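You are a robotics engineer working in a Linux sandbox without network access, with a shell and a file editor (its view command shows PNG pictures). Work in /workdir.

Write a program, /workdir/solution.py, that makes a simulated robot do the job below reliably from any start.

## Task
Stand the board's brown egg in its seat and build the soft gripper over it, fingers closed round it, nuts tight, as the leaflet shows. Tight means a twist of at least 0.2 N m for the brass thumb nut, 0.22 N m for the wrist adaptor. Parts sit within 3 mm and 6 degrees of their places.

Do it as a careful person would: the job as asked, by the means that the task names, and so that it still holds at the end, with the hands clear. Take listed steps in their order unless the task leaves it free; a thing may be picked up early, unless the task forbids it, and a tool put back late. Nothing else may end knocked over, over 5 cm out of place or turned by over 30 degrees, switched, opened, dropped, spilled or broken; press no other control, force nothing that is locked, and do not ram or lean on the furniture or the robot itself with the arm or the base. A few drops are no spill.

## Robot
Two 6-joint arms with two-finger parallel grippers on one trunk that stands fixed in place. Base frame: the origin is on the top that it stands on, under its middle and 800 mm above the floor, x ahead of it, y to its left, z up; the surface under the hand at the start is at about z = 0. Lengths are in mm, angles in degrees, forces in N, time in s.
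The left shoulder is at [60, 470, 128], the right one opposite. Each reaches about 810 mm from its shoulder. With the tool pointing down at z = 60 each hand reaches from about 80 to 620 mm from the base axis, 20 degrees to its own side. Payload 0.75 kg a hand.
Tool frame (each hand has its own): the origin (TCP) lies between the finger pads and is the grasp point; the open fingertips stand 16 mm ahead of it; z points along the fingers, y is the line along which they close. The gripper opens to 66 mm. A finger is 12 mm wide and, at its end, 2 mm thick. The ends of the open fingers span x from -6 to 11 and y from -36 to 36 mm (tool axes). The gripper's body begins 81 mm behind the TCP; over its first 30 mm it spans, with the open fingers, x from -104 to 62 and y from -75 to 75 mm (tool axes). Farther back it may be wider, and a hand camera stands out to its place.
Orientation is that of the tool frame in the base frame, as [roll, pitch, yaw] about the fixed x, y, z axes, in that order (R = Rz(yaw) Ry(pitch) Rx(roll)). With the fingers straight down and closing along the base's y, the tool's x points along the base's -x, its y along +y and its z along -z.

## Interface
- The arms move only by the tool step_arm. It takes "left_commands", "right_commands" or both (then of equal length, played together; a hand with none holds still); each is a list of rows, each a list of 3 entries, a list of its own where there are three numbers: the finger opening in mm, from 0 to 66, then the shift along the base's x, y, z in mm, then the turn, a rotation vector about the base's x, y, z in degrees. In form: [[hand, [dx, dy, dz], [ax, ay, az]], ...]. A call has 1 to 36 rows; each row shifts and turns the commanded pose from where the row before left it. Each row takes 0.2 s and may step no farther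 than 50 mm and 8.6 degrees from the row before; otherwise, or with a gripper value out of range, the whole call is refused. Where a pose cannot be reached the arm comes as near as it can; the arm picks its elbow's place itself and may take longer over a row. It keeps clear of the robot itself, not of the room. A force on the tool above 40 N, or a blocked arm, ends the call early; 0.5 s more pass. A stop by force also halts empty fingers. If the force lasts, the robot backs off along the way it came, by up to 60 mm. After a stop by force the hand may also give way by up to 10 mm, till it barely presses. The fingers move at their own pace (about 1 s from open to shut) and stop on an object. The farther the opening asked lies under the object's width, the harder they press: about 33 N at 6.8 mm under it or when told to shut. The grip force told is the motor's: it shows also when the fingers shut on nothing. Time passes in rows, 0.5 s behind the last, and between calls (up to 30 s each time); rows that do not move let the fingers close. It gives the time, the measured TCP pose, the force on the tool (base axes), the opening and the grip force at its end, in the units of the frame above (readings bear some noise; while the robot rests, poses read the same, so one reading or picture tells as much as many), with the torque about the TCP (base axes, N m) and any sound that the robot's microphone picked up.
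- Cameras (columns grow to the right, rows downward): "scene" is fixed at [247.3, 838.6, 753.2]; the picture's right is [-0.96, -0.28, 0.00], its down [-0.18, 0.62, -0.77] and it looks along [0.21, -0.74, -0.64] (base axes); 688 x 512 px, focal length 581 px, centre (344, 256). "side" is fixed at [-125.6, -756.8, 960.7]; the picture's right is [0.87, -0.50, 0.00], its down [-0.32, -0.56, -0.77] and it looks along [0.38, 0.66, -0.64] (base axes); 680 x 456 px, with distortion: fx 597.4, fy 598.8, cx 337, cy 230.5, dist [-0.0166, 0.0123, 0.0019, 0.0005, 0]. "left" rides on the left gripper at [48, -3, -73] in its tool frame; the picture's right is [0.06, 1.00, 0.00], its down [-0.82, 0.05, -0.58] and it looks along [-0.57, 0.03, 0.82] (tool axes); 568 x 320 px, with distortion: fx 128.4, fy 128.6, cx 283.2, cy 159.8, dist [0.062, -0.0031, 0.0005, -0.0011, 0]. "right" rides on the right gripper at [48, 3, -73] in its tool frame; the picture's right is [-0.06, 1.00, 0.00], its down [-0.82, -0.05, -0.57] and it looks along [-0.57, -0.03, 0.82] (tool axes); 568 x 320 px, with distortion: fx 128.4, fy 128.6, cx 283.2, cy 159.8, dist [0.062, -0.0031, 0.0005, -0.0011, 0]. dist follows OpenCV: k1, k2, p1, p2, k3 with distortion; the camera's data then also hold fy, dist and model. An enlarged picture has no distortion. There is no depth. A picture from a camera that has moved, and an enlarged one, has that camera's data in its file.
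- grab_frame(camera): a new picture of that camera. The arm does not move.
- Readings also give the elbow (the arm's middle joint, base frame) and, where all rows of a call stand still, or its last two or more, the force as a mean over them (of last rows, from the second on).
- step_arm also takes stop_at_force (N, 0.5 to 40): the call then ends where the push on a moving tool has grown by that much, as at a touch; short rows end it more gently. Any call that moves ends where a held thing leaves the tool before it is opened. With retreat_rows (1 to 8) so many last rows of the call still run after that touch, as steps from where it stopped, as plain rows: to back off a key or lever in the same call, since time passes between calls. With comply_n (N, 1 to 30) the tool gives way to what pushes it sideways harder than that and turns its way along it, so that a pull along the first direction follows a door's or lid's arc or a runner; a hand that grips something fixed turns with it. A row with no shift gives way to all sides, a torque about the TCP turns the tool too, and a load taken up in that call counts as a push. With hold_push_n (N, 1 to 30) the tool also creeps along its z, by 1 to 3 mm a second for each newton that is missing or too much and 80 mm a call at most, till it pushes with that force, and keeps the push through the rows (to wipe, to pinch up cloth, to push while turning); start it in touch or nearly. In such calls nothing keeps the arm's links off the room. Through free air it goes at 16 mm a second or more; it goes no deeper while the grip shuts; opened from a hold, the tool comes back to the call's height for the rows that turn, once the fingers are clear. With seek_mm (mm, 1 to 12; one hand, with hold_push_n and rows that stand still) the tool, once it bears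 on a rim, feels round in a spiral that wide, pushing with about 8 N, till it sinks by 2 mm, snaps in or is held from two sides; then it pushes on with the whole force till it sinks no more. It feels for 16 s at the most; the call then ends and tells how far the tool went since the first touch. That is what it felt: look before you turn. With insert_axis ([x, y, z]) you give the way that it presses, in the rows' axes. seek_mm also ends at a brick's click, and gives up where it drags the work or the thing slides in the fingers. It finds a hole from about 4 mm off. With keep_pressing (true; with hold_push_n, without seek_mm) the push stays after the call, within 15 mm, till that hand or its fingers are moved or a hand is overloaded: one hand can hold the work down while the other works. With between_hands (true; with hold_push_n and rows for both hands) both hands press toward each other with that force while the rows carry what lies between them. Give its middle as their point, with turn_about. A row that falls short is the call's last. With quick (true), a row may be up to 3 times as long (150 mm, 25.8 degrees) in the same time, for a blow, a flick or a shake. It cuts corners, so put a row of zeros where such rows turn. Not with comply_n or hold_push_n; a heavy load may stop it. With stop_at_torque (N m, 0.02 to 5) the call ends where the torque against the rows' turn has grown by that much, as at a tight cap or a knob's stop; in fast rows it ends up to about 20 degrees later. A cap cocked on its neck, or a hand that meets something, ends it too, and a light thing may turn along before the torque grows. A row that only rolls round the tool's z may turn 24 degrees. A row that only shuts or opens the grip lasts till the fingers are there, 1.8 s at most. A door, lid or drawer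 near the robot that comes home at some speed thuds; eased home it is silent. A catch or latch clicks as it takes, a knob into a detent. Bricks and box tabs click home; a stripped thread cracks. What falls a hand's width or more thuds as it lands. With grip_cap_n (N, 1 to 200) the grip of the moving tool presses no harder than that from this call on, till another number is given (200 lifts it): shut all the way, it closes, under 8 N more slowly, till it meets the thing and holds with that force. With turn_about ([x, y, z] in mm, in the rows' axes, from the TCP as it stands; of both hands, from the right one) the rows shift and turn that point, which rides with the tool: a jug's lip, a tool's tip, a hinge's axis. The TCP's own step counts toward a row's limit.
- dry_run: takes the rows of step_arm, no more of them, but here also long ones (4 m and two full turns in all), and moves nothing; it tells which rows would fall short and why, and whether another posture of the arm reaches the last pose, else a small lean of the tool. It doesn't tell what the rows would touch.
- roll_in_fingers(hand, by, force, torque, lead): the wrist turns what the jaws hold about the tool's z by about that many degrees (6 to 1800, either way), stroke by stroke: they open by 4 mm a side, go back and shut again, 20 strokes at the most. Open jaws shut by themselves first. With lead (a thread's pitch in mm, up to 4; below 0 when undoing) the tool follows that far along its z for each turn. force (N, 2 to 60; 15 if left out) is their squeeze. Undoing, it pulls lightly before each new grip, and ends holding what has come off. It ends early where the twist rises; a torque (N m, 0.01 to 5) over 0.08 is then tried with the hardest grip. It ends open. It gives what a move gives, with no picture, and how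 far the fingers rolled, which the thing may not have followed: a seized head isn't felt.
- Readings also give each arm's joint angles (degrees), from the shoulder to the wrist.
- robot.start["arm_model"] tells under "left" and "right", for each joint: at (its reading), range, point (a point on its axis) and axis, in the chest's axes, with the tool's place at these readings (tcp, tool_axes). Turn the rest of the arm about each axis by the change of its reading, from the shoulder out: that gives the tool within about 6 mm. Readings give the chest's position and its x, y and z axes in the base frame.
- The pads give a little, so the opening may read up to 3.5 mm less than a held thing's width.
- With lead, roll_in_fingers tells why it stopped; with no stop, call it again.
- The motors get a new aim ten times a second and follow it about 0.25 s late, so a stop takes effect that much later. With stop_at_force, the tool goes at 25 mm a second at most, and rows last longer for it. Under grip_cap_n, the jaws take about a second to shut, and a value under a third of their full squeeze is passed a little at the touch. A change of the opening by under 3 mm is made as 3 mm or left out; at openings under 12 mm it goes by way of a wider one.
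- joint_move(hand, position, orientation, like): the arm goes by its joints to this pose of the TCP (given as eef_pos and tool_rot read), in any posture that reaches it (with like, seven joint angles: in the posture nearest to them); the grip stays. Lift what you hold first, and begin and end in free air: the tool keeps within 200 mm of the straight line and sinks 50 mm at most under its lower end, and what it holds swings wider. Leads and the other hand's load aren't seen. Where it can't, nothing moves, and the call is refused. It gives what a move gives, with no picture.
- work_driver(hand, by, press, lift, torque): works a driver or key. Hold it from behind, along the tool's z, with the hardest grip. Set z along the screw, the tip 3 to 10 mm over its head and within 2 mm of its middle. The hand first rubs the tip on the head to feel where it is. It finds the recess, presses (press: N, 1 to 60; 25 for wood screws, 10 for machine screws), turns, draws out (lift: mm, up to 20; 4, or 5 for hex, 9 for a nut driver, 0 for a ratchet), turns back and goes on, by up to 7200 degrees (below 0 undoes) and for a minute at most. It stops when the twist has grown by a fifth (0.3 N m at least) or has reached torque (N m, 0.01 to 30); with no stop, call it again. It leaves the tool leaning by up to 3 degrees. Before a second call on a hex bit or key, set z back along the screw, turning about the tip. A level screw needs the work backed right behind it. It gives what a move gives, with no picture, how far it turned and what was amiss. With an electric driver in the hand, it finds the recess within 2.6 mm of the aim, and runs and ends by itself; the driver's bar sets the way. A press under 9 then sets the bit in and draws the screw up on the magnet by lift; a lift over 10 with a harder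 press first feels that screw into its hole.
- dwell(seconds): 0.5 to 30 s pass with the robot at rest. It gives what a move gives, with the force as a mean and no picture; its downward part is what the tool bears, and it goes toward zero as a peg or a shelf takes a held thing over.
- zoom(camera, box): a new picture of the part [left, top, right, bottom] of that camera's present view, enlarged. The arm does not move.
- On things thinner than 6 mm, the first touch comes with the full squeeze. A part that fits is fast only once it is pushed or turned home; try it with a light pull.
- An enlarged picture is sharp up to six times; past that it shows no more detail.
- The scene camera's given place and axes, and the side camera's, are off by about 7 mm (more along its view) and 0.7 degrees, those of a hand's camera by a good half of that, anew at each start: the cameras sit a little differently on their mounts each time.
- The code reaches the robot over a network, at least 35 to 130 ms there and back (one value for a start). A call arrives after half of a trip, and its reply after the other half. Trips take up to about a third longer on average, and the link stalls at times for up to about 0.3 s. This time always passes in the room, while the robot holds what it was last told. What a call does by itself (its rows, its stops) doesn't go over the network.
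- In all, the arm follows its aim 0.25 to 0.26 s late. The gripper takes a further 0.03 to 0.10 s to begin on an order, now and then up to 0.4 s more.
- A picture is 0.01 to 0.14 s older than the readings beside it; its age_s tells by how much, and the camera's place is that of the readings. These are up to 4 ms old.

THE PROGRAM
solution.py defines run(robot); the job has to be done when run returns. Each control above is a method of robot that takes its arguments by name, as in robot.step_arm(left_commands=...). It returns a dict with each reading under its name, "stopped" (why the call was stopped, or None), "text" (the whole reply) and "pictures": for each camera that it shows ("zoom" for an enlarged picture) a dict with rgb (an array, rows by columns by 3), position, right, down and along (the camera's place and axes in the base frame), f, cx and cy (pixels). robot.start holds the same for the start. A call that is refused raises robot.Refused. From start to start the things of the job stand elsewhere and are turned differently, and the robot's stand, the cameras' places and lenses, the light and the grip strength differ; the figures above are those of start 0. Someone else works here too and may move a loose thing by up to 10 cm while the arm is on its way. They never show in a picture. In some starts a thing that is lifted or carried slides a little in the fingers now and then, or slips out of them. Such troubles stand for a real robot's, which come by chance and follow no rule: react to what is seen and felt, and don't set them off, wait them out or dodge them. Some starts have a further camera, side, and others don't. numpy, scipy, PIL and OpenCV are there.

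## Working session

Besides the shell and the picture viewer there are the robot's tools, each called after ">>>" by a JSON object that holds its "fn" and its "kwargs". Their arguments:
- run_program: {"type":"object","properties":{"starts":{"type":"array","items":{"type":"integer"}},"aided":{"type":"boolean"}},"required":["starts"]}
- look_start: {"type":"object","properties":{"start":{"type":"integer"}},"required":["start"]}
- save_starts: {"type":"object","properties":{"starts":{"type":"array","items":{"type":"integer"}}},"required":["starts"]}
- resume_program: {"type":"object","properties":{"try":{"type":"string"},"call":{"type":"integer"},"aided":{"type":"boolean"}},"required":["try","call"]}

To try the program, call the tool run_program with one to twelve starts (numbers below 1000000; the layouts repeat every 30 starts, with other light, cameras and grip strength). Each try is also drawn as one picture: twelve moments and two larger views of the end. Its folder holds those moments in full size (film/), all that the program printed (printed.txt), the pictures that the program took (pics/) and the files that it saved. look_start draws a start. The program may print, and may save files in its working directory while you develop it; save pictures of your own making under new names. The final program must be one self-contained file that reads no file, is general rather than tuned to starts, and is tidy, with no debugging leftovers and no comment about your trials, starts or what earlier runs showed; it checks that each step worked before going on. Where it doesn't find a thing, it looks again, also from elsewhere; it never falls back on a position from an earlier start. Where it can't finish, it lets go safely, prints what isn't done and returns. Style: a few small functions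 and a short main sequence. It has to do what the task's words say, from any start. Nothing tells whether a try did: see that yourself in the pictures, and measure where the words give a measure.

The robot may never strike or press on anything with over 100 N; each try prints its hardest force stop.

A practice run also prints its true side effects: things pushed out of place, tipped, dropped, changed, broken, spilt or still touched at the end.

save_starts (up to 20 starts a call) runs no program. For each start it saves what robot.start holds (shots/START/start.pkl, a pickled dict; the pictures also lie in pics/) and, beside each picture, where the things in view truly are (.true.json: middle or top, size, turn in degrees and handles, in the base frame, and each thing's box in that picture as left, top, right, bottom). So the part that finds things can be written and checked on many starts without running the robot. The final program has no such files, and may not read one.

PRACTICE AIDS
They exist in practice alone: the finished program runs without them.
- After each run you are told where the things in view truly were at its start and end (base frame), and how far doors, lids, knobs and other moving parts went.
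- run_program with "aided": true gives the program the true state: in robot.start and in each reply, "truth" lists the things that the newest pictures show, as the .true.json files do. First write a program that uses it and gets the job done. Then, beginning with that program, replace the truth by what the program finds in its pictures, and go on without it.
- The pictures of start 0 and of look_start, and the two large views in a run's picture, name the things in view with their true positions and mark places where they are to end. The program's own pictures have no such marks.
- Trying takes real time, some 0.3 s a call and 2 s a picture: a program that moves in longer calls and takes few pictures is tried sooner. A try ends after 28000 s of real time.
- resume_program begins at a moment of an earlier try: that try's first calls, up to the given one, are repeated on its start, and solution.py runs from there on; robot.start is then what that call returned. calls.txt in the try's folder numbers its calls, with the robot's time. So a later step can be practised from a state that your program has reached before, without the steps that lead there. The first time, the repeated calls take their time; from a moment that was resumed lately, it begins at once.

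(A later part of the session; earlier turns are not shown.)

>>> {"fn": "run_program", "kwargs": {"starts": [4,13,29,11]}}

```text
start 4: the program ran to its end; ended at 134 s after 102 calls; force stops 0; side effects: none; picture: runs/021_start4/film.png
truly, at the start (base frame, mm): egg seat middle [251.0, 183.0, 37.0], turned 78.0 degrees; test egg middle [330.0, 198.0, 51.0], turned -125.0 degrees; gripper palm middle [460.0, 186.0, 52.0], turned 0.0 degrees; bellows finger middle [457.0, -144.0, 109.0], turned 0.0 degrees; seal ring middle [514.0, -86.0, 22.0], turned 28.0 degrees; bellows finger middle [457.0, -200.0, 109.0], turned 0.0 degrees; bellows finger middle [456.0, -256.0, 109.0], turned 0.0 degrees; seal ring middle [377.0, -260.0, 28.0], turned 83.0 degrees; air manifold middle [274.0, -157.0, 29.0], turned -176.0 degrees; brass thumb nut middle [251.0, 70.0, 30.0], turned -39.0 degrees; brass thumb nut middle [437.0, 309.0, 25.0], turned 21.0 degrees; brass thumb nut middle [345.0, 283.0, 30.0], turned 163.0 degrees; wrist adaptor middle [260.0, -237.0, 45.0], turned -97.0 degrees; inlet coupling middle [514.0, 70.0, 27.0], turned 26.0 degrees; left soft finger tip middle [305.0, -754.0, 108.0], turned to -0.0 degrees (shut 0.0, open 40.0); left soft finger upper link middle [305.0, -753.0, 85.0], turned to -0.1 degrees (shut 0.0, open 40.0)
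truly, at the end (base frame, mm): egg seat middle [251.0, 183.0, 37.0], turned 78.0 degrees; test egg middle [330.0, 198.0, 51.0], turned -125.0 degrees; gripper palm middle [460.0, 186.0, 52.0], turned 0.0 degrees; bellows finger middle [457.0, -144.0, 109.0], turned 0.0 degrees; seal ring middle [514.0, -86.0, 22.0], turned 28.0 degrees; bellows finger middle [457.0, -200.0, 109.0], turned 0.0 degrees; seal ring middle [514.0, -25.0, 23.0], turned -94.0 degrees; bellows finger middle [456.0, -256.0, 109.0], turned 0.0 degrees; seal ring middle [377.0, -260.0, 28.0], turned 83.0 degrees; air manifold middle [274.0, -157.0, 29.0], turned -176.0 degrees; brass thumb nut middle [251.0, 70.0, 30.0], turned -39.0 degrees; brass thumb nut middle [437.0, 309.0, 25.0], turned 21.0 degrees; brass thumb nut middle [345.0, 283.0, 30.0], turned 163.0 degrees; wrist adaptor middle [260.0, -237.0, 45.0], turned -97.0 degrees; inlet coupling middle [514.0, 70.0, 27.0], turned 26.0 degrees; egg middle [299.0, 358.0, 34.0], turned -167.0 degrees
truly, parts that move: left soft finger tip turns from 0 (shut) to 40 (open) degrees: -0 at the start, -0 to -0 on the way, -0 at the end; left soft finger upper link turns from 0 (shut) to 40 (open) degrees: -0.1 at the start, -0.1 to -0.1 on the way, -0.1 at the end

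start 13: the program ran to its end; ended at 114 s after 104 calls; force stops 0; side effects: none; picture: runs/021_start13/film.png
truly, at the start (base frame, mm): egg seat middle [254.0, 108.0, 37.0], turned -78.0 degrees; test egg middle [204.0, 427.0, 20.0], turned -49.0 degrees; gripper palm middle [496.0, 506.0, 52.0], turned -103.0 degrees; bellows finger middle [457.0, 106.0, 109.0], turned 0.0 degrees; seal ring middle [192.0, 325.0, 5.0], turned 79.0 degrees; bellows finger middle [457.0, 50.0, 109.0], turned 0.0 degrees; seal ring middle [305.0, 117.0, 28.0], turned -177.0 degrees; bellows finger middle [457.0, -6.0, 109.0], turned 0.0 degrees; seal ring middle [490.0, -64.0, 11.0], turned 114.0 degrees; air manifold middle [397.0, -7.0, 29.0], turned 94.0 degrees; brass thumb nut middle [306.0, 448.0, 30.0], turned 107.0 degrees; brass thumb nut middle [339.0, 384.0, 30.0], turned 124.0 degrees; brass thumb nut middle [273.0, 247.0, 30.0], turned 83.0 degrees; wrist adaptor middle [215.0, -29.0, 21.0], turned 86.0 degrees; inlet coupling middle [366.0, 561.0, 21.0], turned 75.0 degrees; trial stand middle [376.0, 250.0, 110.0], turned -90.0 degrees
truly, at the end (base frame, mm): egg seat middle [254.0, 108.0, 37.0], turned -78.0 degrees; test egg middle [204.0, 427.0, 20.0], turned -49.0 degrees; gripper palm middle [496.0, 506.0, 52.0], turned -103.0 degrees; bellows finger middle [457.0, 106.0, 109.0], turned 0.0 degrees; seal ring middle [192.0, 325.0, 5.0], turned 79.0 degrees; bellows finger middle [457.0, 50.0, 109.0], turned 0.0 degrees; seal ring middle [305.0, 117.0, 28.0], turned -177.0 degrees; bellows finger middle [457.0, -6.0, 109.0], turned 0.0 degrees; seal ring middle [490.0, -64.0, 11.0], turned 114.0 degrees; air manifold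 middle [397.0, -7.0, 29.0], turned 94.0 degrees; brass thumb nut middle [306.0, 448.0, 30.0], turned 107.0 degrees; brass thumb nut middle [339.0, 384.0, 30.0], turned 124.0 degrees; brass thumb nut middle [273.0, 247.0, 30.0], turned 83.0 degrees; wrist adaptor middle [215.0, -29.0, 21.0], turned 86.0 degrees; inlet coupling middle [366.0, 561.0, 21.0], turned 75.0 degrees; egg middle [299.0, 608.0, 34.0], turned -167.0 degrees
truly, parts that move: left soft finger tip turns from 0 (shut) to 40 (open) degrees: -0 at the start, -0 to -0 on the way, -0 at the end

start 29: the program ran to its end; ended at 135 s after 108 calls; force stops 0; side effects: none; picture: runs/021_start29/film.png
truly, at the start (base frame, mm): egg seat middle [235.0, 219.0, 37.0], turned -7.0 degrees; test egg middle [418.0, 167.0, 51.0], turned -4.0 degrees; gripper palm middle [433.0, 332.0, 52.0], turned -127.0 degrees; bellows finger middle [407.0, -94.0, 109.0], turned 0.0 degrees; seal ring middle [199.0, -41.0, 28.0], turned 72.0 degrees; bellows finger middle [407.0, -150.0, 109.0], turned 0.0 degrees; seal ring middle [274.0, -181.0, 28.0], turned -171.0 degrees; bellows finger middle [407.0, -206.0, 109.0], turned 0.0 degrees; seal ring middle [339.0, -229.0, 28.0], turned -10.0 degrees; air manifold middle [178.0, -119.0, 22.0], turned -81.0 degrees; brass thumb nut middle [179.0, 286.0, 13.0], turned 89.0 degrees; brass thumb nut middle [433.0, 53.0, 30.0], turned -86.0 degrees; brass thumb nut middle [348.0, 181.0, 30.0], turned 10.0 degrees; wrist adaptor middle [470.0, -239.0, 42.0], turned -91.0 degrees; inlet coupling middle [218.0, 108.0, 30.0], turned 119.0 degrees; trial stand middle [326.0, 50.0, 110.0], turned -90.0 degrees
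truly, at the end (base frame, mm): egg seat middle [235.0, 219.0, 37.0], turned -7.0 degrees; test egg middle [320.0, 163.0, 42.0], turned 171.0 degrees; gripper palm middle [433.0, 332.0, 52.0], turned -127.0 degrees; bellows finger middle [407.0, -94.0, 109.0], turned 0.0 degrees; seal ring middle [199.0, -41.0, 28.0], turned 72.0 degrees; bellows finger middle [407.0, -150.0, 109.0], turned 0.0 degrees; seal ring middle [274.0, -181.0, 28.0], turned -171.0 degrees; bellows finger middle [406.0, -206.0, 109.0], turned 0.0 degrees; seal ring middle [339.0, -229.0, 28.0], turned -10.0 degrees; air manifold middle [178.0, -119.0, 22.0], turned -81.0 degrees; brass thumb nut middle [179.0, 286.0, 13.0], turned 89.0 degrees; brass thumb nut middle [433.0, 53.0, 30.0], turned -86.0 degrees; brass thumb nut middle [340.0, 199.0, 30.0], turned -10.0 degrees; wrist adaptor middle [470.0, -239.0, 42.0], turned -91.0 degrees; inlet coupling middle [218.0, 108.0, 30.0], turned 119.0 degrees; egg box lid middle [500.0, 615.0, 59.0], turned to -0.0 degrees (shut 0.0, open 150.0)
truly, parts that move: air pump switch slides from 0 (shut) to 16 (open) mm: 0 at the start, 0 to 0 on the way, 0 at the end; egg box lid turns from 0 (shut) to 150 (open) degrees: -0 at the start, -0 to -0 on the way, -0 at the end

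start 11: the program crashed; ended at 113 s after 87 calls; force stops 0; side effects: none; picture: runs/021_start11/film.png
truly, at the start (base frame, mm): egg seat middle [216.0, 176.0, 18.0], turned 101.0 degrees; test egg middle [193.0, 285.0, 20.0], turned -42.0 degrees; gripper palm middle [499.0, 270.0, 52.0], turned -149.0 degrees; bellows finger middle [457.0, -94.0, 109.0], turned 0.0 degrees; seal ring middle [491.0, -247.0, 28.0], turned -73.0 degrees; bellows finger middle [457.0, -150.0, 109.0], turned 0.0 degrees; seal ring middle [473.0, 39.0, 28.0], turned 77.0 degrees; bellows finger middle [457.0, -206.0, 109.0], turned 0.0 degrees; seal ring middle [439.0, -263.0, 12.0], turned -174.0 degrees; air manifold middle [280.0, -115.0, 29.0], turned -90.0 degrees; brass thumb nut middle [347.0, 310.0, 30.0], turned -90.0 degrees; brass thumb nut middle [208.0, -25.0, 8.0], turned -120.0 degrees; brass thumb nut middle [487.0, -3.0, 30.0], turned -152.0 degrees; wrist adaptor middle [204.0, -227.0, 21.0], turned -87.0 degrees; inlet coupling middle [259.0, 112.0, 30.0], turned -120.0 degrees; left soft finger tip middle [305.0, -704.0, 108.0], turned to -0.0 degrees (shut 0.0, open 40.0)
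truly, at the end (base frame, mm): egg seat middle [216.0, 176.0, 18.0], turned 101.0 degrees; test egg middle [193.0, 285.0, 20.0], turned -42.0 degrees; gripper palm middle [499.0, 270.0, 52.0], turned -149.0 degrees; bellows finger middle [457.0, -94.0, 109.0], turned 0.0 degrees; seal ring middle [491.0, -247.0, 28.0], turned -73.0 degrees; bellows finger middle [457.0, -150.0, 109.0], turned 0.0 degrees; seal ring middle [473.0, 39.0, 28.0], turned 77.0 degrees; bellows finger middle [457.0, -206.0, 109.0], turned 0.0 degrees; seal ring middle [439.0, -263.0, 12.0], turned -174.0 degrees; air manifold middle [280.0, -115.0, 29.0], turned -90.0 degrees; brass thumb nut middle [347.0, 310.0, 30.0], turned -90.0 degrees; brass thumb nut middle [208.0, -25.0, 8.0], turned -120.0 degrees; brass thumb nut middle [487.0, -3.0, 30.0], turned -152.0 degrees; wrist adaptor middle [204.0, -227.0, 21.0], turned -87.0 degrees; inlet coupling middle [259.0, 112.0, 30.0], turned -120.0 degrees; trial stand middle [376.0, 50.0, 110.0], turned -90.0 degrees
truly, parts that move: left soft finger tip turns from 0 (shut) to 40 (open) degrees: -0 at the start, -0 to -0 on the way, -0 at the end
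Traceback (most recent call last):
  File "solution.py", line 1131, in run
    for k in range(2): vs.append(c.examine(p, R[t['name']] + 20, vs)); vs[-1].on_board = inv(c.board.world()) @ vs[-1].pose
                                 ~~~~~~~~~^^^^^^^^^^^^^^^^^^^^^^^^^^
  File "solution.py", line 987, in examine
    self.go(arm, q)
    ~~~~~~~^^^^^^^^
  File "solution.py", line 944, in go
    if arm.send(arm.paced(route, speed), rest=1):
       ~~~~~~~~^^^^^^^^^^^^^^^^^^^^^^^^^^^^^^^^^
  File "solution.py", line 1108, in _spied_send
    q0 = s.q.copy(); r = _send(s, path, *a, **k); goal = np.reshape(path, (-1, 6))[-1]
                         ~~~~~^^^^^^^^^^^^^^^^^^
  File "solution.py", line 715, in send
    stopped = self.play(steps_between(aims[:-1], aims[1:]), rest, **options)
  File "solution.py", line 704, in play
    reply = self.robot.step_arm(**{self.name + '_commands': rows}, **options)
  File "solution.py", line 1103, in call
    r = getattr(s.r, k)(**kw); s.n += 1; s.last = r; s.time = r.get('time', s.time)
Refused: row 6 steps farther than a row can; nothing moved
```

```bash
cd /workdir; tail -n 20 runs/021_*/log.txt | cut -c1-330
```

```text
==> runs/021_start11/log.txt <==
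   send 9 left 24 rows from [66.  -5.9 86.4 -1.2 77.2  7.2] to [ 55.1   8.   80.3  23.9  63.  141.1] miss [ 0.7  1.7 -3.1 -2.   3.5  2.4] F [-2.7  2.6 -1.2] None 
   send 18 left 10 rows from [ 20.3  30.6  45.7  30.7  87.2 161. ] to [ 54.2  11.   56.4  -0.3 116.5 144.4] miss [ 0.   1.9 -3.8  1.   2.5 -0.1] F [ 4.2 -5.   4.1] None 
10 cpu 7.636080857 48.5 [array([-2.6, -3.3,  0.5,  0.2,  0.4, -0. ,  0.7, -0.2, -0.3, -2.6, -0.7, -0.7, -0. , -0. , -0. , -0.1, -0. , -0. ]), array([-2.8,  2.2, -0.3, -0.3,  0. ,  0. ,  0.2,  0.3, -0.7, -1.8, -0. , -2. ,  0. , -0. , -0. , -0. , -0.1, -0.1])] [361.5  49.6  23.    0.   -0.   -0.2]
   send 37 right 14 rows from [ 27.4  14.   91.2  -0.3  78.5 149.6] to [ 39.1  -9.8 135.5 -48.5  27.7 125.1] miss [-1.3 -0.6 -0.6  4.9 -0.3 -5.6] F [ 4.8  3.9 -0.1] None time: 55.8 | left_eef_pos: [297.8, 502.5, 356.8] | left_tool_rot: [-179.3, 18.9, -172.1] | left_wrist_force: [2.0, -0.8, 1.1] | left_wrist_torque: [-0.01, 0.07,
   send 43 right 18 rows from [ 29.1   0.2 116.2 -11.4  37.9 128.2] to [  0.1  12.1 111.1  55.1  62.2 156.3] miss [ 0.6  0.  -0.6 -1.8 -0.1  2.6] F [-6.4 -0.2  0. ] None 
   send 68 right 19 rows from [ 48.   34.6  58.3   4.3  65.3 -54.9] to [ -8. -30.  95.   0.  95.   0.] miss [ 2.6  0.8 -3.1 -2.2  1.8  1.6] F [ 3.3 -0.3  4.5] None 

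==> runs/021_start13/log.txt <==
   send 21 left 16 rows from [ 87.4   9.1  68.6 -20.5  93.1   6.5] to [  10.7   19.2   53.8   32.1  110.3 -148. ] miss [-0.7  2.8 -3.9  1.   3.7  2.2] F [-9.7  1.3 -6.3] None 
10 cpu 7.538246752 39.7 [array([-1.1, -2. ,  0.7,  0.3, -0.2, -0. ,  1.3,  0.1,  0.2, -4.2, -0.7,  5.2, -0. ,  0. , -0. , -0.1, -0. , -0.1]), array([ 0.7,  1.2,  0.7, -0. ,  0. ,  0. ,  0. ,  0. , -0. ,  0.5, -0.6, -0.3,  0. ,  0. , -0. ,  0. , -0. , -0. ])] [361.3 251.9  23.   -0.   -0.   -0.2]
   send 36 left 12 rows from [ 60.8  42.   59.3 -20.   56.8 -97.9] to [  68.    41.3   70.9  -51.    56.5 -134.7] miss [-0.7 -0.6 -0.1  2.4 -0.8 -2.7] F [ 1.3 -0.6  3.1] None 
   send 48 left 13 rows from [  41.3   30.1   59.1   27.1   83.  -128.3] to [  71.4   19.5   82.9  -27.9   66.5 -147.9] miss [-0.3 -0.3 -0.4  1.8  0.4 -3. ] F [ 3.4 -9.   0.5] None 
   send 54 left 15 rows from [  71.9    6.8   94.1   -7.7   81.8 -140. ] to [  44.8  -20.   136.6   46.9   37.1 -121.5] miss [ 1.  -0.1 -0.8 -3.2 -0.5  4.1] F [ 3.4 -3.1  1. ] None 
cpu 10.055406897 114.1

==> runs/021_start29/log.txt <==
   send 30 left 16 rows from [ 24.4   7.2  82.3  33.1  76.5 111.4] to [ -8. -30.  95.   0.  95.   0.] miss [ 1.6  0.6 -2.7  0.   3.3  0.4] F [ 3.  -2.   4.2] None 
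10 cpu 8.277012864 47.4 [array([-2.8, -0.7,  0.6,  0.2,  0.5, -0. ,  0.2, -0.3, -0.2, -0.2, -1.4,  2.7,  0. , -0. , -0. ,  0. , -0. , -0. ]), array([ 1.1, -1. ,  0.9,  0.2, -0.1, -0. , -0.5,  0.4, -0.2,  1.2,  0.1, -4.5, -0. , -0. ,  0. ,  0. ,  0. , -0. ])] [312.8  49.   23.   -0.   -0.   -0.2]
   send 55 right 15 rows from [  57.    13.1   85.2   16.8   93.9 -119.3] to [ 50.6 -29.9 139.5  34.3  44.2 -55.5] miss [ 1.5 -1.1 -0.7 -3.5  0.6  3.6] F [3.  4.6 1.6] None 
   send 65 right 38 rows from [ 74.7  28.   67.3   1.4  92.5 -86.5] to [ 49.4  44.9  38.9   5.8  82.7 128. ] miss [ 0.   0.3 -1.2 -1.7  2.8  0.6] F [-7.9 -8.5 -1.7] None 
   send 68 right 23 rows from [ 49.5  45.5  37.2   4.   86.  128.7] to [ -8. -30.  95.   0.  95.   0.] miss [-0.6  2.  -4.4  1.8  4.5 -0.6] F [4.  1.4 4.7] None 
cpu 10.667589856 135.0

==> runs/021_start4/log.txt <==
   send 9 left 27 rows from [68.9 -6.2 86.4 -6.3 76.6  6.2] to [  80.2    4.6   84.5  -16.4   57.2 -158.1] miss [-0.7  1.7 -2.5  1.3  2.7 -1.2] F [-0.6  2.9 -0.6] None 
   send 31 right 28 rows from [  20.2    7.2   67.9   -0.8   95.7 -159. ] to [ -8. -30.  95.   0.  95.   0.] miss [-0.2  1.6 -2.7  0.   3.  -0.4] F [3.5 0.6 4.6] None 
10 cpu 7.401981697 58.8 [array([ 3.4,  0.2,  1.3, -0.1, -0.4,  0. , -1.2,  0.1,  0.5,  2.9, -0. ,  1.1, -0. , -0. , -0. , -0.1, -0. ,  0. ]), array([-6.3, -3.3, -1.4, -0.8, -0.1,  0. ,  1.5, -0.4, -0.1, -3.2, -3.7, -0.1,  0. , -0. ,  0. , -0.1, -0. , -0.2])] [363.1  -1.   23.    0.   -0.    0.4]
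cpu 9.386760202 133.5
```

```bash
cd /workdir; ls; ls src dev runs; wc -l src/*.py dev/*.py; cat build.py
```

```text
build.py
dev
lay.py
pics
runs
sheet.py
shots
solution.py
src
start0
dev:
__pycache__
base.py
cams006.pkl
fit005.pkl
hooks.py
kin.py
mont.py
plot.py
r_noise.py
r_survey.py
sfit.py
shapes.py
sol.py
t1.py
t10.py
t11.py
t12.py
t13.py
t14.py
t2.py
t3.py
t4.py
t5.py
t6.py
t7.py
t8.py
t9.py
truth.py
v1.py
v2.py
vis.py

runs:
001_start0
004_start0
004_start30
005_start0
005_start30
005_start60
005_start90
006_start0
006_start1
006_start22
007_start0
008_start0
008_start7
009_start0
010_start0
011_start0
011_start1
012_start0
013_start0
014_start0
015_start0
016_start0
017_start0
018_start0
019_start0
020_start0
021_start11
021_start13
021_start29
021_start4

src:
a_geometry.py
b_shapes.py
c_vision.py
d_belief.py
e_arm.py
f_space.py
g_cell.py
   117 src/a_geometry.py
   204 src/b_shapes.py
   179 src/c_vision.py
    76 src/d_belief.py
   187 src/e_arm.py
    78 src/f_space.py
   208 src/g_cell.py
    53 dev/base.py
    63 dev/hooks.py
    27 dev/kin.py
    15 dev/mont.py
    16 dev/plot.py
    20 dev/r_noise.py
    21 dev/r_survey.py
    37 dev/sfit.py
    61 dev/shapes.py
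  1047 dev/sol.py
     9 dev/t1.py
    22 dev/t10.py
    16 dev/t11.py
    16 dev/t12.py
    12 dev/t13.py
    46 dev/t14.py
    39 dev/t2.py
    40 dev/t3.py
    48 dev/t4.py
    20 dev/t5.py
    39 dev/t6.py
    23 dev/t7.py
    31 dev/t8.py
    11 dev/t9.py
    13 dev/truth.py
     5 dev/v1.py
     8 dev/v2.py
   184 dev/vis.py
  2991 total
import glob,sys,os
here=os.path.dirname(os.path.abspath(__file__))
code=''.join(open(f).read() for f in sorted(glob.glob(here+'/src/[a-z]_*.py'))).rstrip()+'\n'
open(here+'/dev/sol.py','w').write(code)
if len(sys.argv)>1:
    extra=''.join('\n\n'+open(here+'/dev/'+f).read() for f in sys.argv[1:] if f!='final')
    open(here+'/solution.py','w').write(code+extra)
```

```bash
cd /workdir; cat src/a_geometry.py src/b_shapes.py
```

```text
"""Builds the soft gripper on its trial stand, round the board's egg.

Every thing is a small model of edges and convex solids. The models are fitted to the edges in the camera
pictures, and one Kalman filter keeps the places of the things together with the errors of arms and cameras.
Lengths are in mm, angles in degrees, and poses are 4 x 4 matrices, often stacked.
"""
from collections import namedtuple
from functools import lru_cache

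import cv2
import numpy as np
from scipy.sparse.csgraph import dijkstra
from scipy.spatial import ConvexHull
from scipy.spatial.transform import Rotation

cv2.setNumThreads(1)
X, Y, Z = np.eye(3)
norm = np.linalg.norm


class Setback(Exception):
    """A step did not work out. It may be tried again."""


# ---------------------------------------------------------------------------------------------- geometry

def unit(v):
    return v / np.maximum(norm(v, axis=-1, keepdims=True), 1e-12)


def angle(a, b):
    return np.degrees(np.arccos(np.clip((unit(a) * unit(b)).sum(-1), -1, 1)))


def frame(axes, at):
    T = np.zeros(np.broadcast_shapes(np.shape(axes)[:-2], np.shape(at)[:-1]) + (4, 4))
    T[..., :3, :3], T[..., :3, 3], T[..., 3, 3] = axes, at, 1
    return T


def pose(turn=(0, 0, 0), at=(0, 0, 0)):
    """The pose with this rotation vector and this origin."""
    axes = Rotation.from_rotvec(np.reshape(turn, (-1, 3)), degrees=True).as_matrix()
    return frame(axes.reshape(np.shape(turn) + (3,)), at)


def about(axis, degrees):
    return pose(np.multiply.outer(degrees, axis))


def along(axis, distance):
    return frame(np.eye(3), np.multiply.outer(distance, axis))


def inv(T):
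    axes = T[..., :3, :3].swapaxes(-1, -2)
    return frame(axes, -(axes @ T[..., :3, 3:])[..., 0])


def move(T, points):
    if np.ndim(points) == 1:
        return T[..., :3, :3] @ points + T[..., :3, 3]
    return points @ T[..., :3, :3].swapaxes(-1, -2) + T[..., None, :3, 3]


def twist(T):
    """Origin and rotation vector of a pose, as six numbers."""
    turn = Rotation.from_matrix(T[..., :3, :3].reshape(-1, 3, 3)).as_rotvec(degrees=True)
    return np.concatenate([T[..., :3, 3], turn.reshape(T.shape[:-2] + (3,))], -1)


def untwist(six):
    return pose(six[..., 3:], six[..., :3])


def adjoint(T):
    """Carries a small twist from the frame T to the frame that T is given in."""
    axes = T[:3, :3]
    return np.block([[axes, np.radians(np.cross(T[:3, 3], axes.T).T)], [np.zeros((3, 3)), axes]])


def swing(a, b):
    """The smallest turn that takes direction a to direction b."""
    return pose(unit(np.cross(a, b) + 1e-9 * X) * np.expand_dims(angle(a, b), -1))


def pivot(point, T):
    """The motion T, carried out about a point."""
    return pose(at=point) @ T @ pose(at=-np.asarray(point))


def spread(*sigmas):
    return np.diag(np.square(np.hstack(sigmas)).astype(float))


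def combine(a, b):
    """All products of two stacks of poses."""
    return (a.reshape(-1, 1, 4, 4) @ b.reshape(1, -1, 4, 4)).reshape(-1, 4, 4)


def arc(radius, first=0, last=330, at=(0, 0), step=30):
    a = np.radians(np.linspace(first, last, int(np.ceil(abs(last - first) / step)) + 1))
    return np.c_[np.cos(a), np.sin(a)] * radius + at


def turned(outline, degrees):
    return np.asarray(outline, float) @ about(Z, degrees)[:2, :2].T


def thrice(outline):
    return np.vstack([turned(outline, a) for a in (0, 120, 240)])


def rect(x0, x1, y0, y1):
    return np.array([[x0, y0], [x1, y0], [x1, y1], [x0, y1]], float)


# ------------------------------------------------------------------------------------------------ shapes

class Shape:
    """Edges to look for, and convex solids that hide things and must not be hit."""

    def __init__(self, step=1.0):
        self.step = step
        self.edges = np.zeros((0, 10))  # point, tangent, outward, length
        self.rounds = np.zeros((0, 7))  # axis x and y, radius, z, normal r and z, length
        self.corners, self.faces, self.tints = [], [], []

    def line(self, a, b, outward):
        a, b = np.array([a, b], float)
        count = max(1, round(norm(b - a) / self.step))
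        points = a + (np.arange(count)[:, None] + .5) / count * (b - a)
        rest = np.r_[unit(b - a), unit(np.array(outward, float)), norm(b - a) / count]
        self.edges = np.vstack([self.edges, np.c_[points, np.tile(rest, (count, 1))]])
        return self

    def circle(self, radius, z, outward, at=(0, 0)):
        count = max(16, round(2 * np.pi * radius / self.step))
        ray = move(about(Z, np.arange(count) * 360 / count), X)
        self.edges = np.vstack([self.edges, np.c_[
            ray * radius + (*at, z), np.cross(Z, ray), unit(outward[0] * ray + outward[1] * Z),
            np.full(count, 2 * np.pi * radius / count)]])
        return self

    def hole(self, radius, z, side, at=(0, 0)):
        return self.circle(radius, z, (0, side), at)

    def solid(self, points, tint=None):
        hull = ConvexHull(points)
        self.corners.append(hull.points[hull.vertices])
        self.faces.append(hull.equations[np.unique(hull.equations.round(3) + 0., True, axis=0)[1]])
        self.tints.append(tint)
        return self

    def block(self, outline, z0, z1, tint=None):
        return self.solid([(*p, z) for p in outline for z in (z0, z1)], tint)

    def rim(self, outline, z0, z1):
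        """The edges of a plate whose outline runs anticlockwise."""
        points = outline[norm(outline - np.roll(outline, 1, 0), axis=1) > 1e-3]
        after = np.roll(points, -1, 0)
        normals = turned(unit(after - points), -90)
        for p, q, n, before in zip(points, after, normals, np.roll(normals, 1, 0)):
            self.line((*p, z0), (*q, z0), (*n, -1)).line((*p, z1), (*q, z1), (*n, 1))
            if n @ before < .8:
                self.line((*p, z0), (*p, z1), (*(n + before), 0))
        return self

    def plate(self, outline, z0, z1, tint=None):
        return self.rim(outline, z0, z1).block(outline, z0, z1, tint)

    def lathe(self, profile, tint=None, at=(0, 0), rims=(-1,)):
        """A convex body of revolution. The profile lists radius and height from the bottom up."""
        profile = np.array(profile, float)
        for a, b in zip(profile, profile[1:]):
            count = max(1, round(norm(b - a) / self.step))
            points = a + (np.arange(count)[:, None] + .5) / count * (b - a)
            rest = np.r_[turned(unit(b - a), -90), norm(b - a) / count]
            self.rounds = np.vstack([self.rounds, np.c_[np.tile(at, (count, 1)), points,
                                                        np.tile(rest, (count, 1))]])
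        for i in rims:
            self.circle(*profile[i], (1, -1 if i == 0 else 1), at)
        kept = profile[np.unique(np.linspace(0, len(profile) - 1, 7).round().astype(int))]
        return self.solid([(*p, z) for radius, z in kept for p in arc(radius, at=at)], tint)

    def rod(self, radius, z0, z1, tint=None, at=(0, 0), rims=(0, -1)):
        return self.lathe([(radius, z0), (radius, z1)], tint, at, rims)

    def pin(self, radius, z0, z1, tint=None, at=(0, 0), taper=(1, 1)):
        return self.lathe([(radius, z0), (radius, z1 - taper[1]), (radius - taper[0], z1)], tint, at)

    def done(self):
        most = max(map(len, self.faces))
        self.planes = np.array([np.resize(f, (most, 4)) for f in self.faces], np.float32)
        middles = [(c.min(0) + c.max(0)) / 2 for c in self.corners]
        self.balls = np.array([(*m, norm(c - m, axis=1).max()) for m, c in zip(middles, self.corners)])
        self.points = np.vstack(self.corners)
        self.middle = (self.points.min(0) + self.points.max(0)) / 2
        self.radius = norm(self.points - self.middle, axis=1).max()
        return self

    def hides(self, points, eye):
        """Which of the points the solids hide from the eye."""
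        rays, middles = eye - points, self.balls[:, :3]
        t = np.clip((middles @ rays.T - (points * rays).sum(1)) / (rays * rays).sum(1), 0, 1)
        miss = points + t[..., None] * rays - middles[:, None]
        solid, i = np.nonzero((miss * miss).sum(2) < self.balls[:, 3:] ** 2)
        planes = self.planes[solid]
        a = np.einsum('nkj,nj->nk', planes[..., :3], points[i].astype(np.float32)) + planes[..., 3]
        b = (self.planes[..., :3] @ eye + self.planes[..., 3])[solid]
        t = a / np.where(abs(a - b) < 1e-9, -1e-9, a - b)
        hit = np.where(a > b, t, 0).max(1, initial=0) < np.where(a > b, 1, t).min(1, initial=1)
        return np.bincount(i[hit], minlength=len(points)) > 0

    def outline(self, eye):
        """Points on the edges and contours that the eye sees, with outward normals and seen lengths."""
        points, tangents, outward = np.split(self.edges[:, :9], 3, 1)
        across = np.cross(tangents, unit(points - eye))
        across *= np.where((across * outward).sum(1) < 0, -1, 1)[:, None]
        found = [(points, unit(across), self.edges[:, 9] * norm(across, axis=1), outward)]
        x, y, radius, z, nr, nz, length = self.rounds.T
        cos = (nr * radius + nz * (z - eye[2])) / np.maximum(nr * np.hypot(eye[0] - x, eye[1] - y), 1e-9)
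        seen = abs(cos) < .995
        for side in (1, -1):
            a = np.arctan2(eye[1] - y, eye[0] - x) + side * np.arccos(np.clip(cos, -1, 1))
            c, s = np.cos(a), np.sin(a)
            points, normals = np.c_[x + radius * c, y + radius * s, z], np.c_[nr * c, nr * s, nz]
            lengths = length * norm(np.cross(np.c_[-nz * c, -nz * s, nr], unit(points - eye)), axis=1)
            found.append((points[seen], normals[seen], lengths[seen], normals[seen]))
        points, normals, lengths, outward = map(np.concatenate, zip(*found))
        seen = ~self.hides(points + .25 * outward, eye)
        return points[seen], normals[seen], lengths[seen]


POSTS = thrice([(70, 0)])
RACK_SLOTS = [(100, y) for y in (-256, -200, -144)]


def add_board(shape):
    """The board and its rack. The origin lies on the board, under the middle of the stand."""
    shape.plate(rect(-115, 144.5, -300, 300), -8, 0).plate(rect(120, 126, -285, -115), 0, 122)
    ends = [-285] + [y + side for _, y in RACK_SLOTS for side in (-11.25, 11.25)] + [-115]
    for a, b in zip(ends[::2], ends[1::2]):
        shape.plate(rect(74, 120, a, b), 116, 122)
    return shape


def add_stand(shape):
    foot = np.vstack([arc(18, 0, 345, post, 15) for post in POSTS] + [arc(56, 0, 345, step=15)])
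    shape.plate(foot[ConvexHull(foot).vertices], 0, 12).pin(4.8, 12, 22)
    for post in POSTS:
        shape.rod(8, 12, 152, at=post).pin(4, 152, 174, at=post)
    return shape


def egg_shape():
    a = np.linspace(.04, np.pi - .04, 70)
    up = -np.cos(a)
    profile = np.c_[21.5 * np.sin(a) * (1 - .09 * up - .02 * up * up), 28.5 * (1 + up)]
    return Shape(1.5).lathe(profile, 'shell', rims=()).done()


def palm_shape():
    shape, tine = Shape(1.5), np.array([(32, -16), (56, -16), (56, -10.5), (52, -6.5), (28.8, -6.5)])
    fork = turned(np.vstack([tine, tine[::-1] * (1, -1)]), 60)
    shape.rim(thrice(np.vstack([arc(12, -90, 90, (70, 0), 20), arc(35.8, 19.6, 33.4), fork,
                                arc(35.8, 86.6, 100.4)])), 0, 8).block(arc(28.8), 0, 8, 'white')
    for a, post in zip((0, 120, 240), POSTS):
        shape.block(turned([*arc(12, -90, 90, (70, 0), 45), (0, 12), (0, -12)], a), 0, 8, 'white')
        shape.hole(4.6, 8, 1, post)
        for side in (1, -1):
            shape.block(turned(np.r_[tine[1:4], [(15, -6.5), (15, -16)]] * (1, side), a + 60), 0, 8, 'white')
    return shape.rod(9, 8, 32, 'white').pin(4, 32, 58).done()


def manifold_shape():
    shape = Shape(1.5).block(arc(22), 0, 12, 'white').hole(4.8, 12, 1)
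    shape.rim(thrice(np.vstack([arc(11, -90, 90, (40, 0), 20), arc(22, 30, 90, step=15)])), 0, 12)
    for a in (0, 120, 240):
        shape.block(turned([*arc(11, -90, 90, (40, 0), 45), (0, 11), (0, -11)], a), 0, 12, 'white')
        shape.hole(5.1, 12, 1, turned((40, 0), a))
    return shape.done()


def finger_shape():
    """The block and barb of a bellows finger. The bellows hang below and curl toward -x."""
    shape = Shape().plate(rect(-10.7, 10.7, -13.5, 13.5), 0, 16, 'white').pin(4, 16, 35, 'brass', taper=(1.5, 3))
    return shape.solid([(x + dx, y, z) for x, z in ((0, -10), (-3, -60), (-22, -107))
                        for dx in (-10, 10) for y in (-11, 11)]).done()


@lru_cache(64)
def jaws_shape(opening):
    """The two fingers of a hand in the tool frame, with the parts of the hand that its camera sees."""
    shape = Shape()
    for side in (1, -1):
        def place(*points):
            return (np.array(points, float) + (0, opening / 2, 0)) * (1, side, 1)
        near, far, heel, back, root = place((9.03, -.1, 15.25), (-.81, -.1, 15.25), (9.03, 1.6, 15.25),
                                            (21.01, 27.74, -44), (-26.32, 7.11, -55))
        shape.line(near, far, (0, -side, 1)).line(near, heel, (1, 0, 1))
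        shape.line(heel, back, (1, side, .5)).line(far, root, (-1, -side, 0))
        shape.solid([near, far, heel, far + heel - near, back, root, *place((22, 5.5, -44), (-26, 23, -55))])
        shape.solid(place(*[(x, y, z) for x, z in arc(10.8, 0, 345, (17.83, -51.81), 15) for y in (6, 45)]))
        shape.solid(place(*[(x, y, z) for x in (-26, 20) for y in (7, 45) for z in (-50, -80)]))
    return shape.block(rect(-60, 25, -90, 90), -90, -70).done()


BOARD, STAND = add_board(Shape(3)).done(), add_stand(Shape(2)).done()
STATION = add_stand(add_board(Shape(4))).done()
EGG, PALM, MANIFOLD, FINGER = egg_shape(), palm_shape(), manifold_shape(), finger_shape()
SEAT = Shape().rod(18, 0, 28, 'black').hole(16, 28, 1).hole(5.2, 0, -1).done()
EGG_REST = Shape(1.5).rod(22, 0, 12).hole(17, 12, 1).done()
NUT = Shape(.7).rod(7.9, 0, 5, 'brass').rod(12.75, 5, 15, 'brass').hole(4.3, 15, 1).hole(4.3, 0, -1).done()
RING = Shape(.5).lathe([(7.5, 0), (8, .6), (8, 9.4), (7.5, 10)], 'blue', rims=(0, -1))
RING = RING.hole(4.3, 10, 1).hole(4.3, 0, -1).done()
ADAPTOR = Shape().rod(21, 0, 18, 'metal').rod(20, 18, 30, 'metal', rims=(-1,)).rod(6.7, 30, 33, 'brass')
ADAPTOR = ADAPTOR.pin(3.5, 33, 45, 'brass', taper=(1, 2)).hole(4.4, 0, -1).done()
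COUPLING = Shape(.6).rod(7.4, 0, 13.5, 'metal').rod(8, 13.5, 26, 'blue').hole(4.5, 0, -1).done()
```

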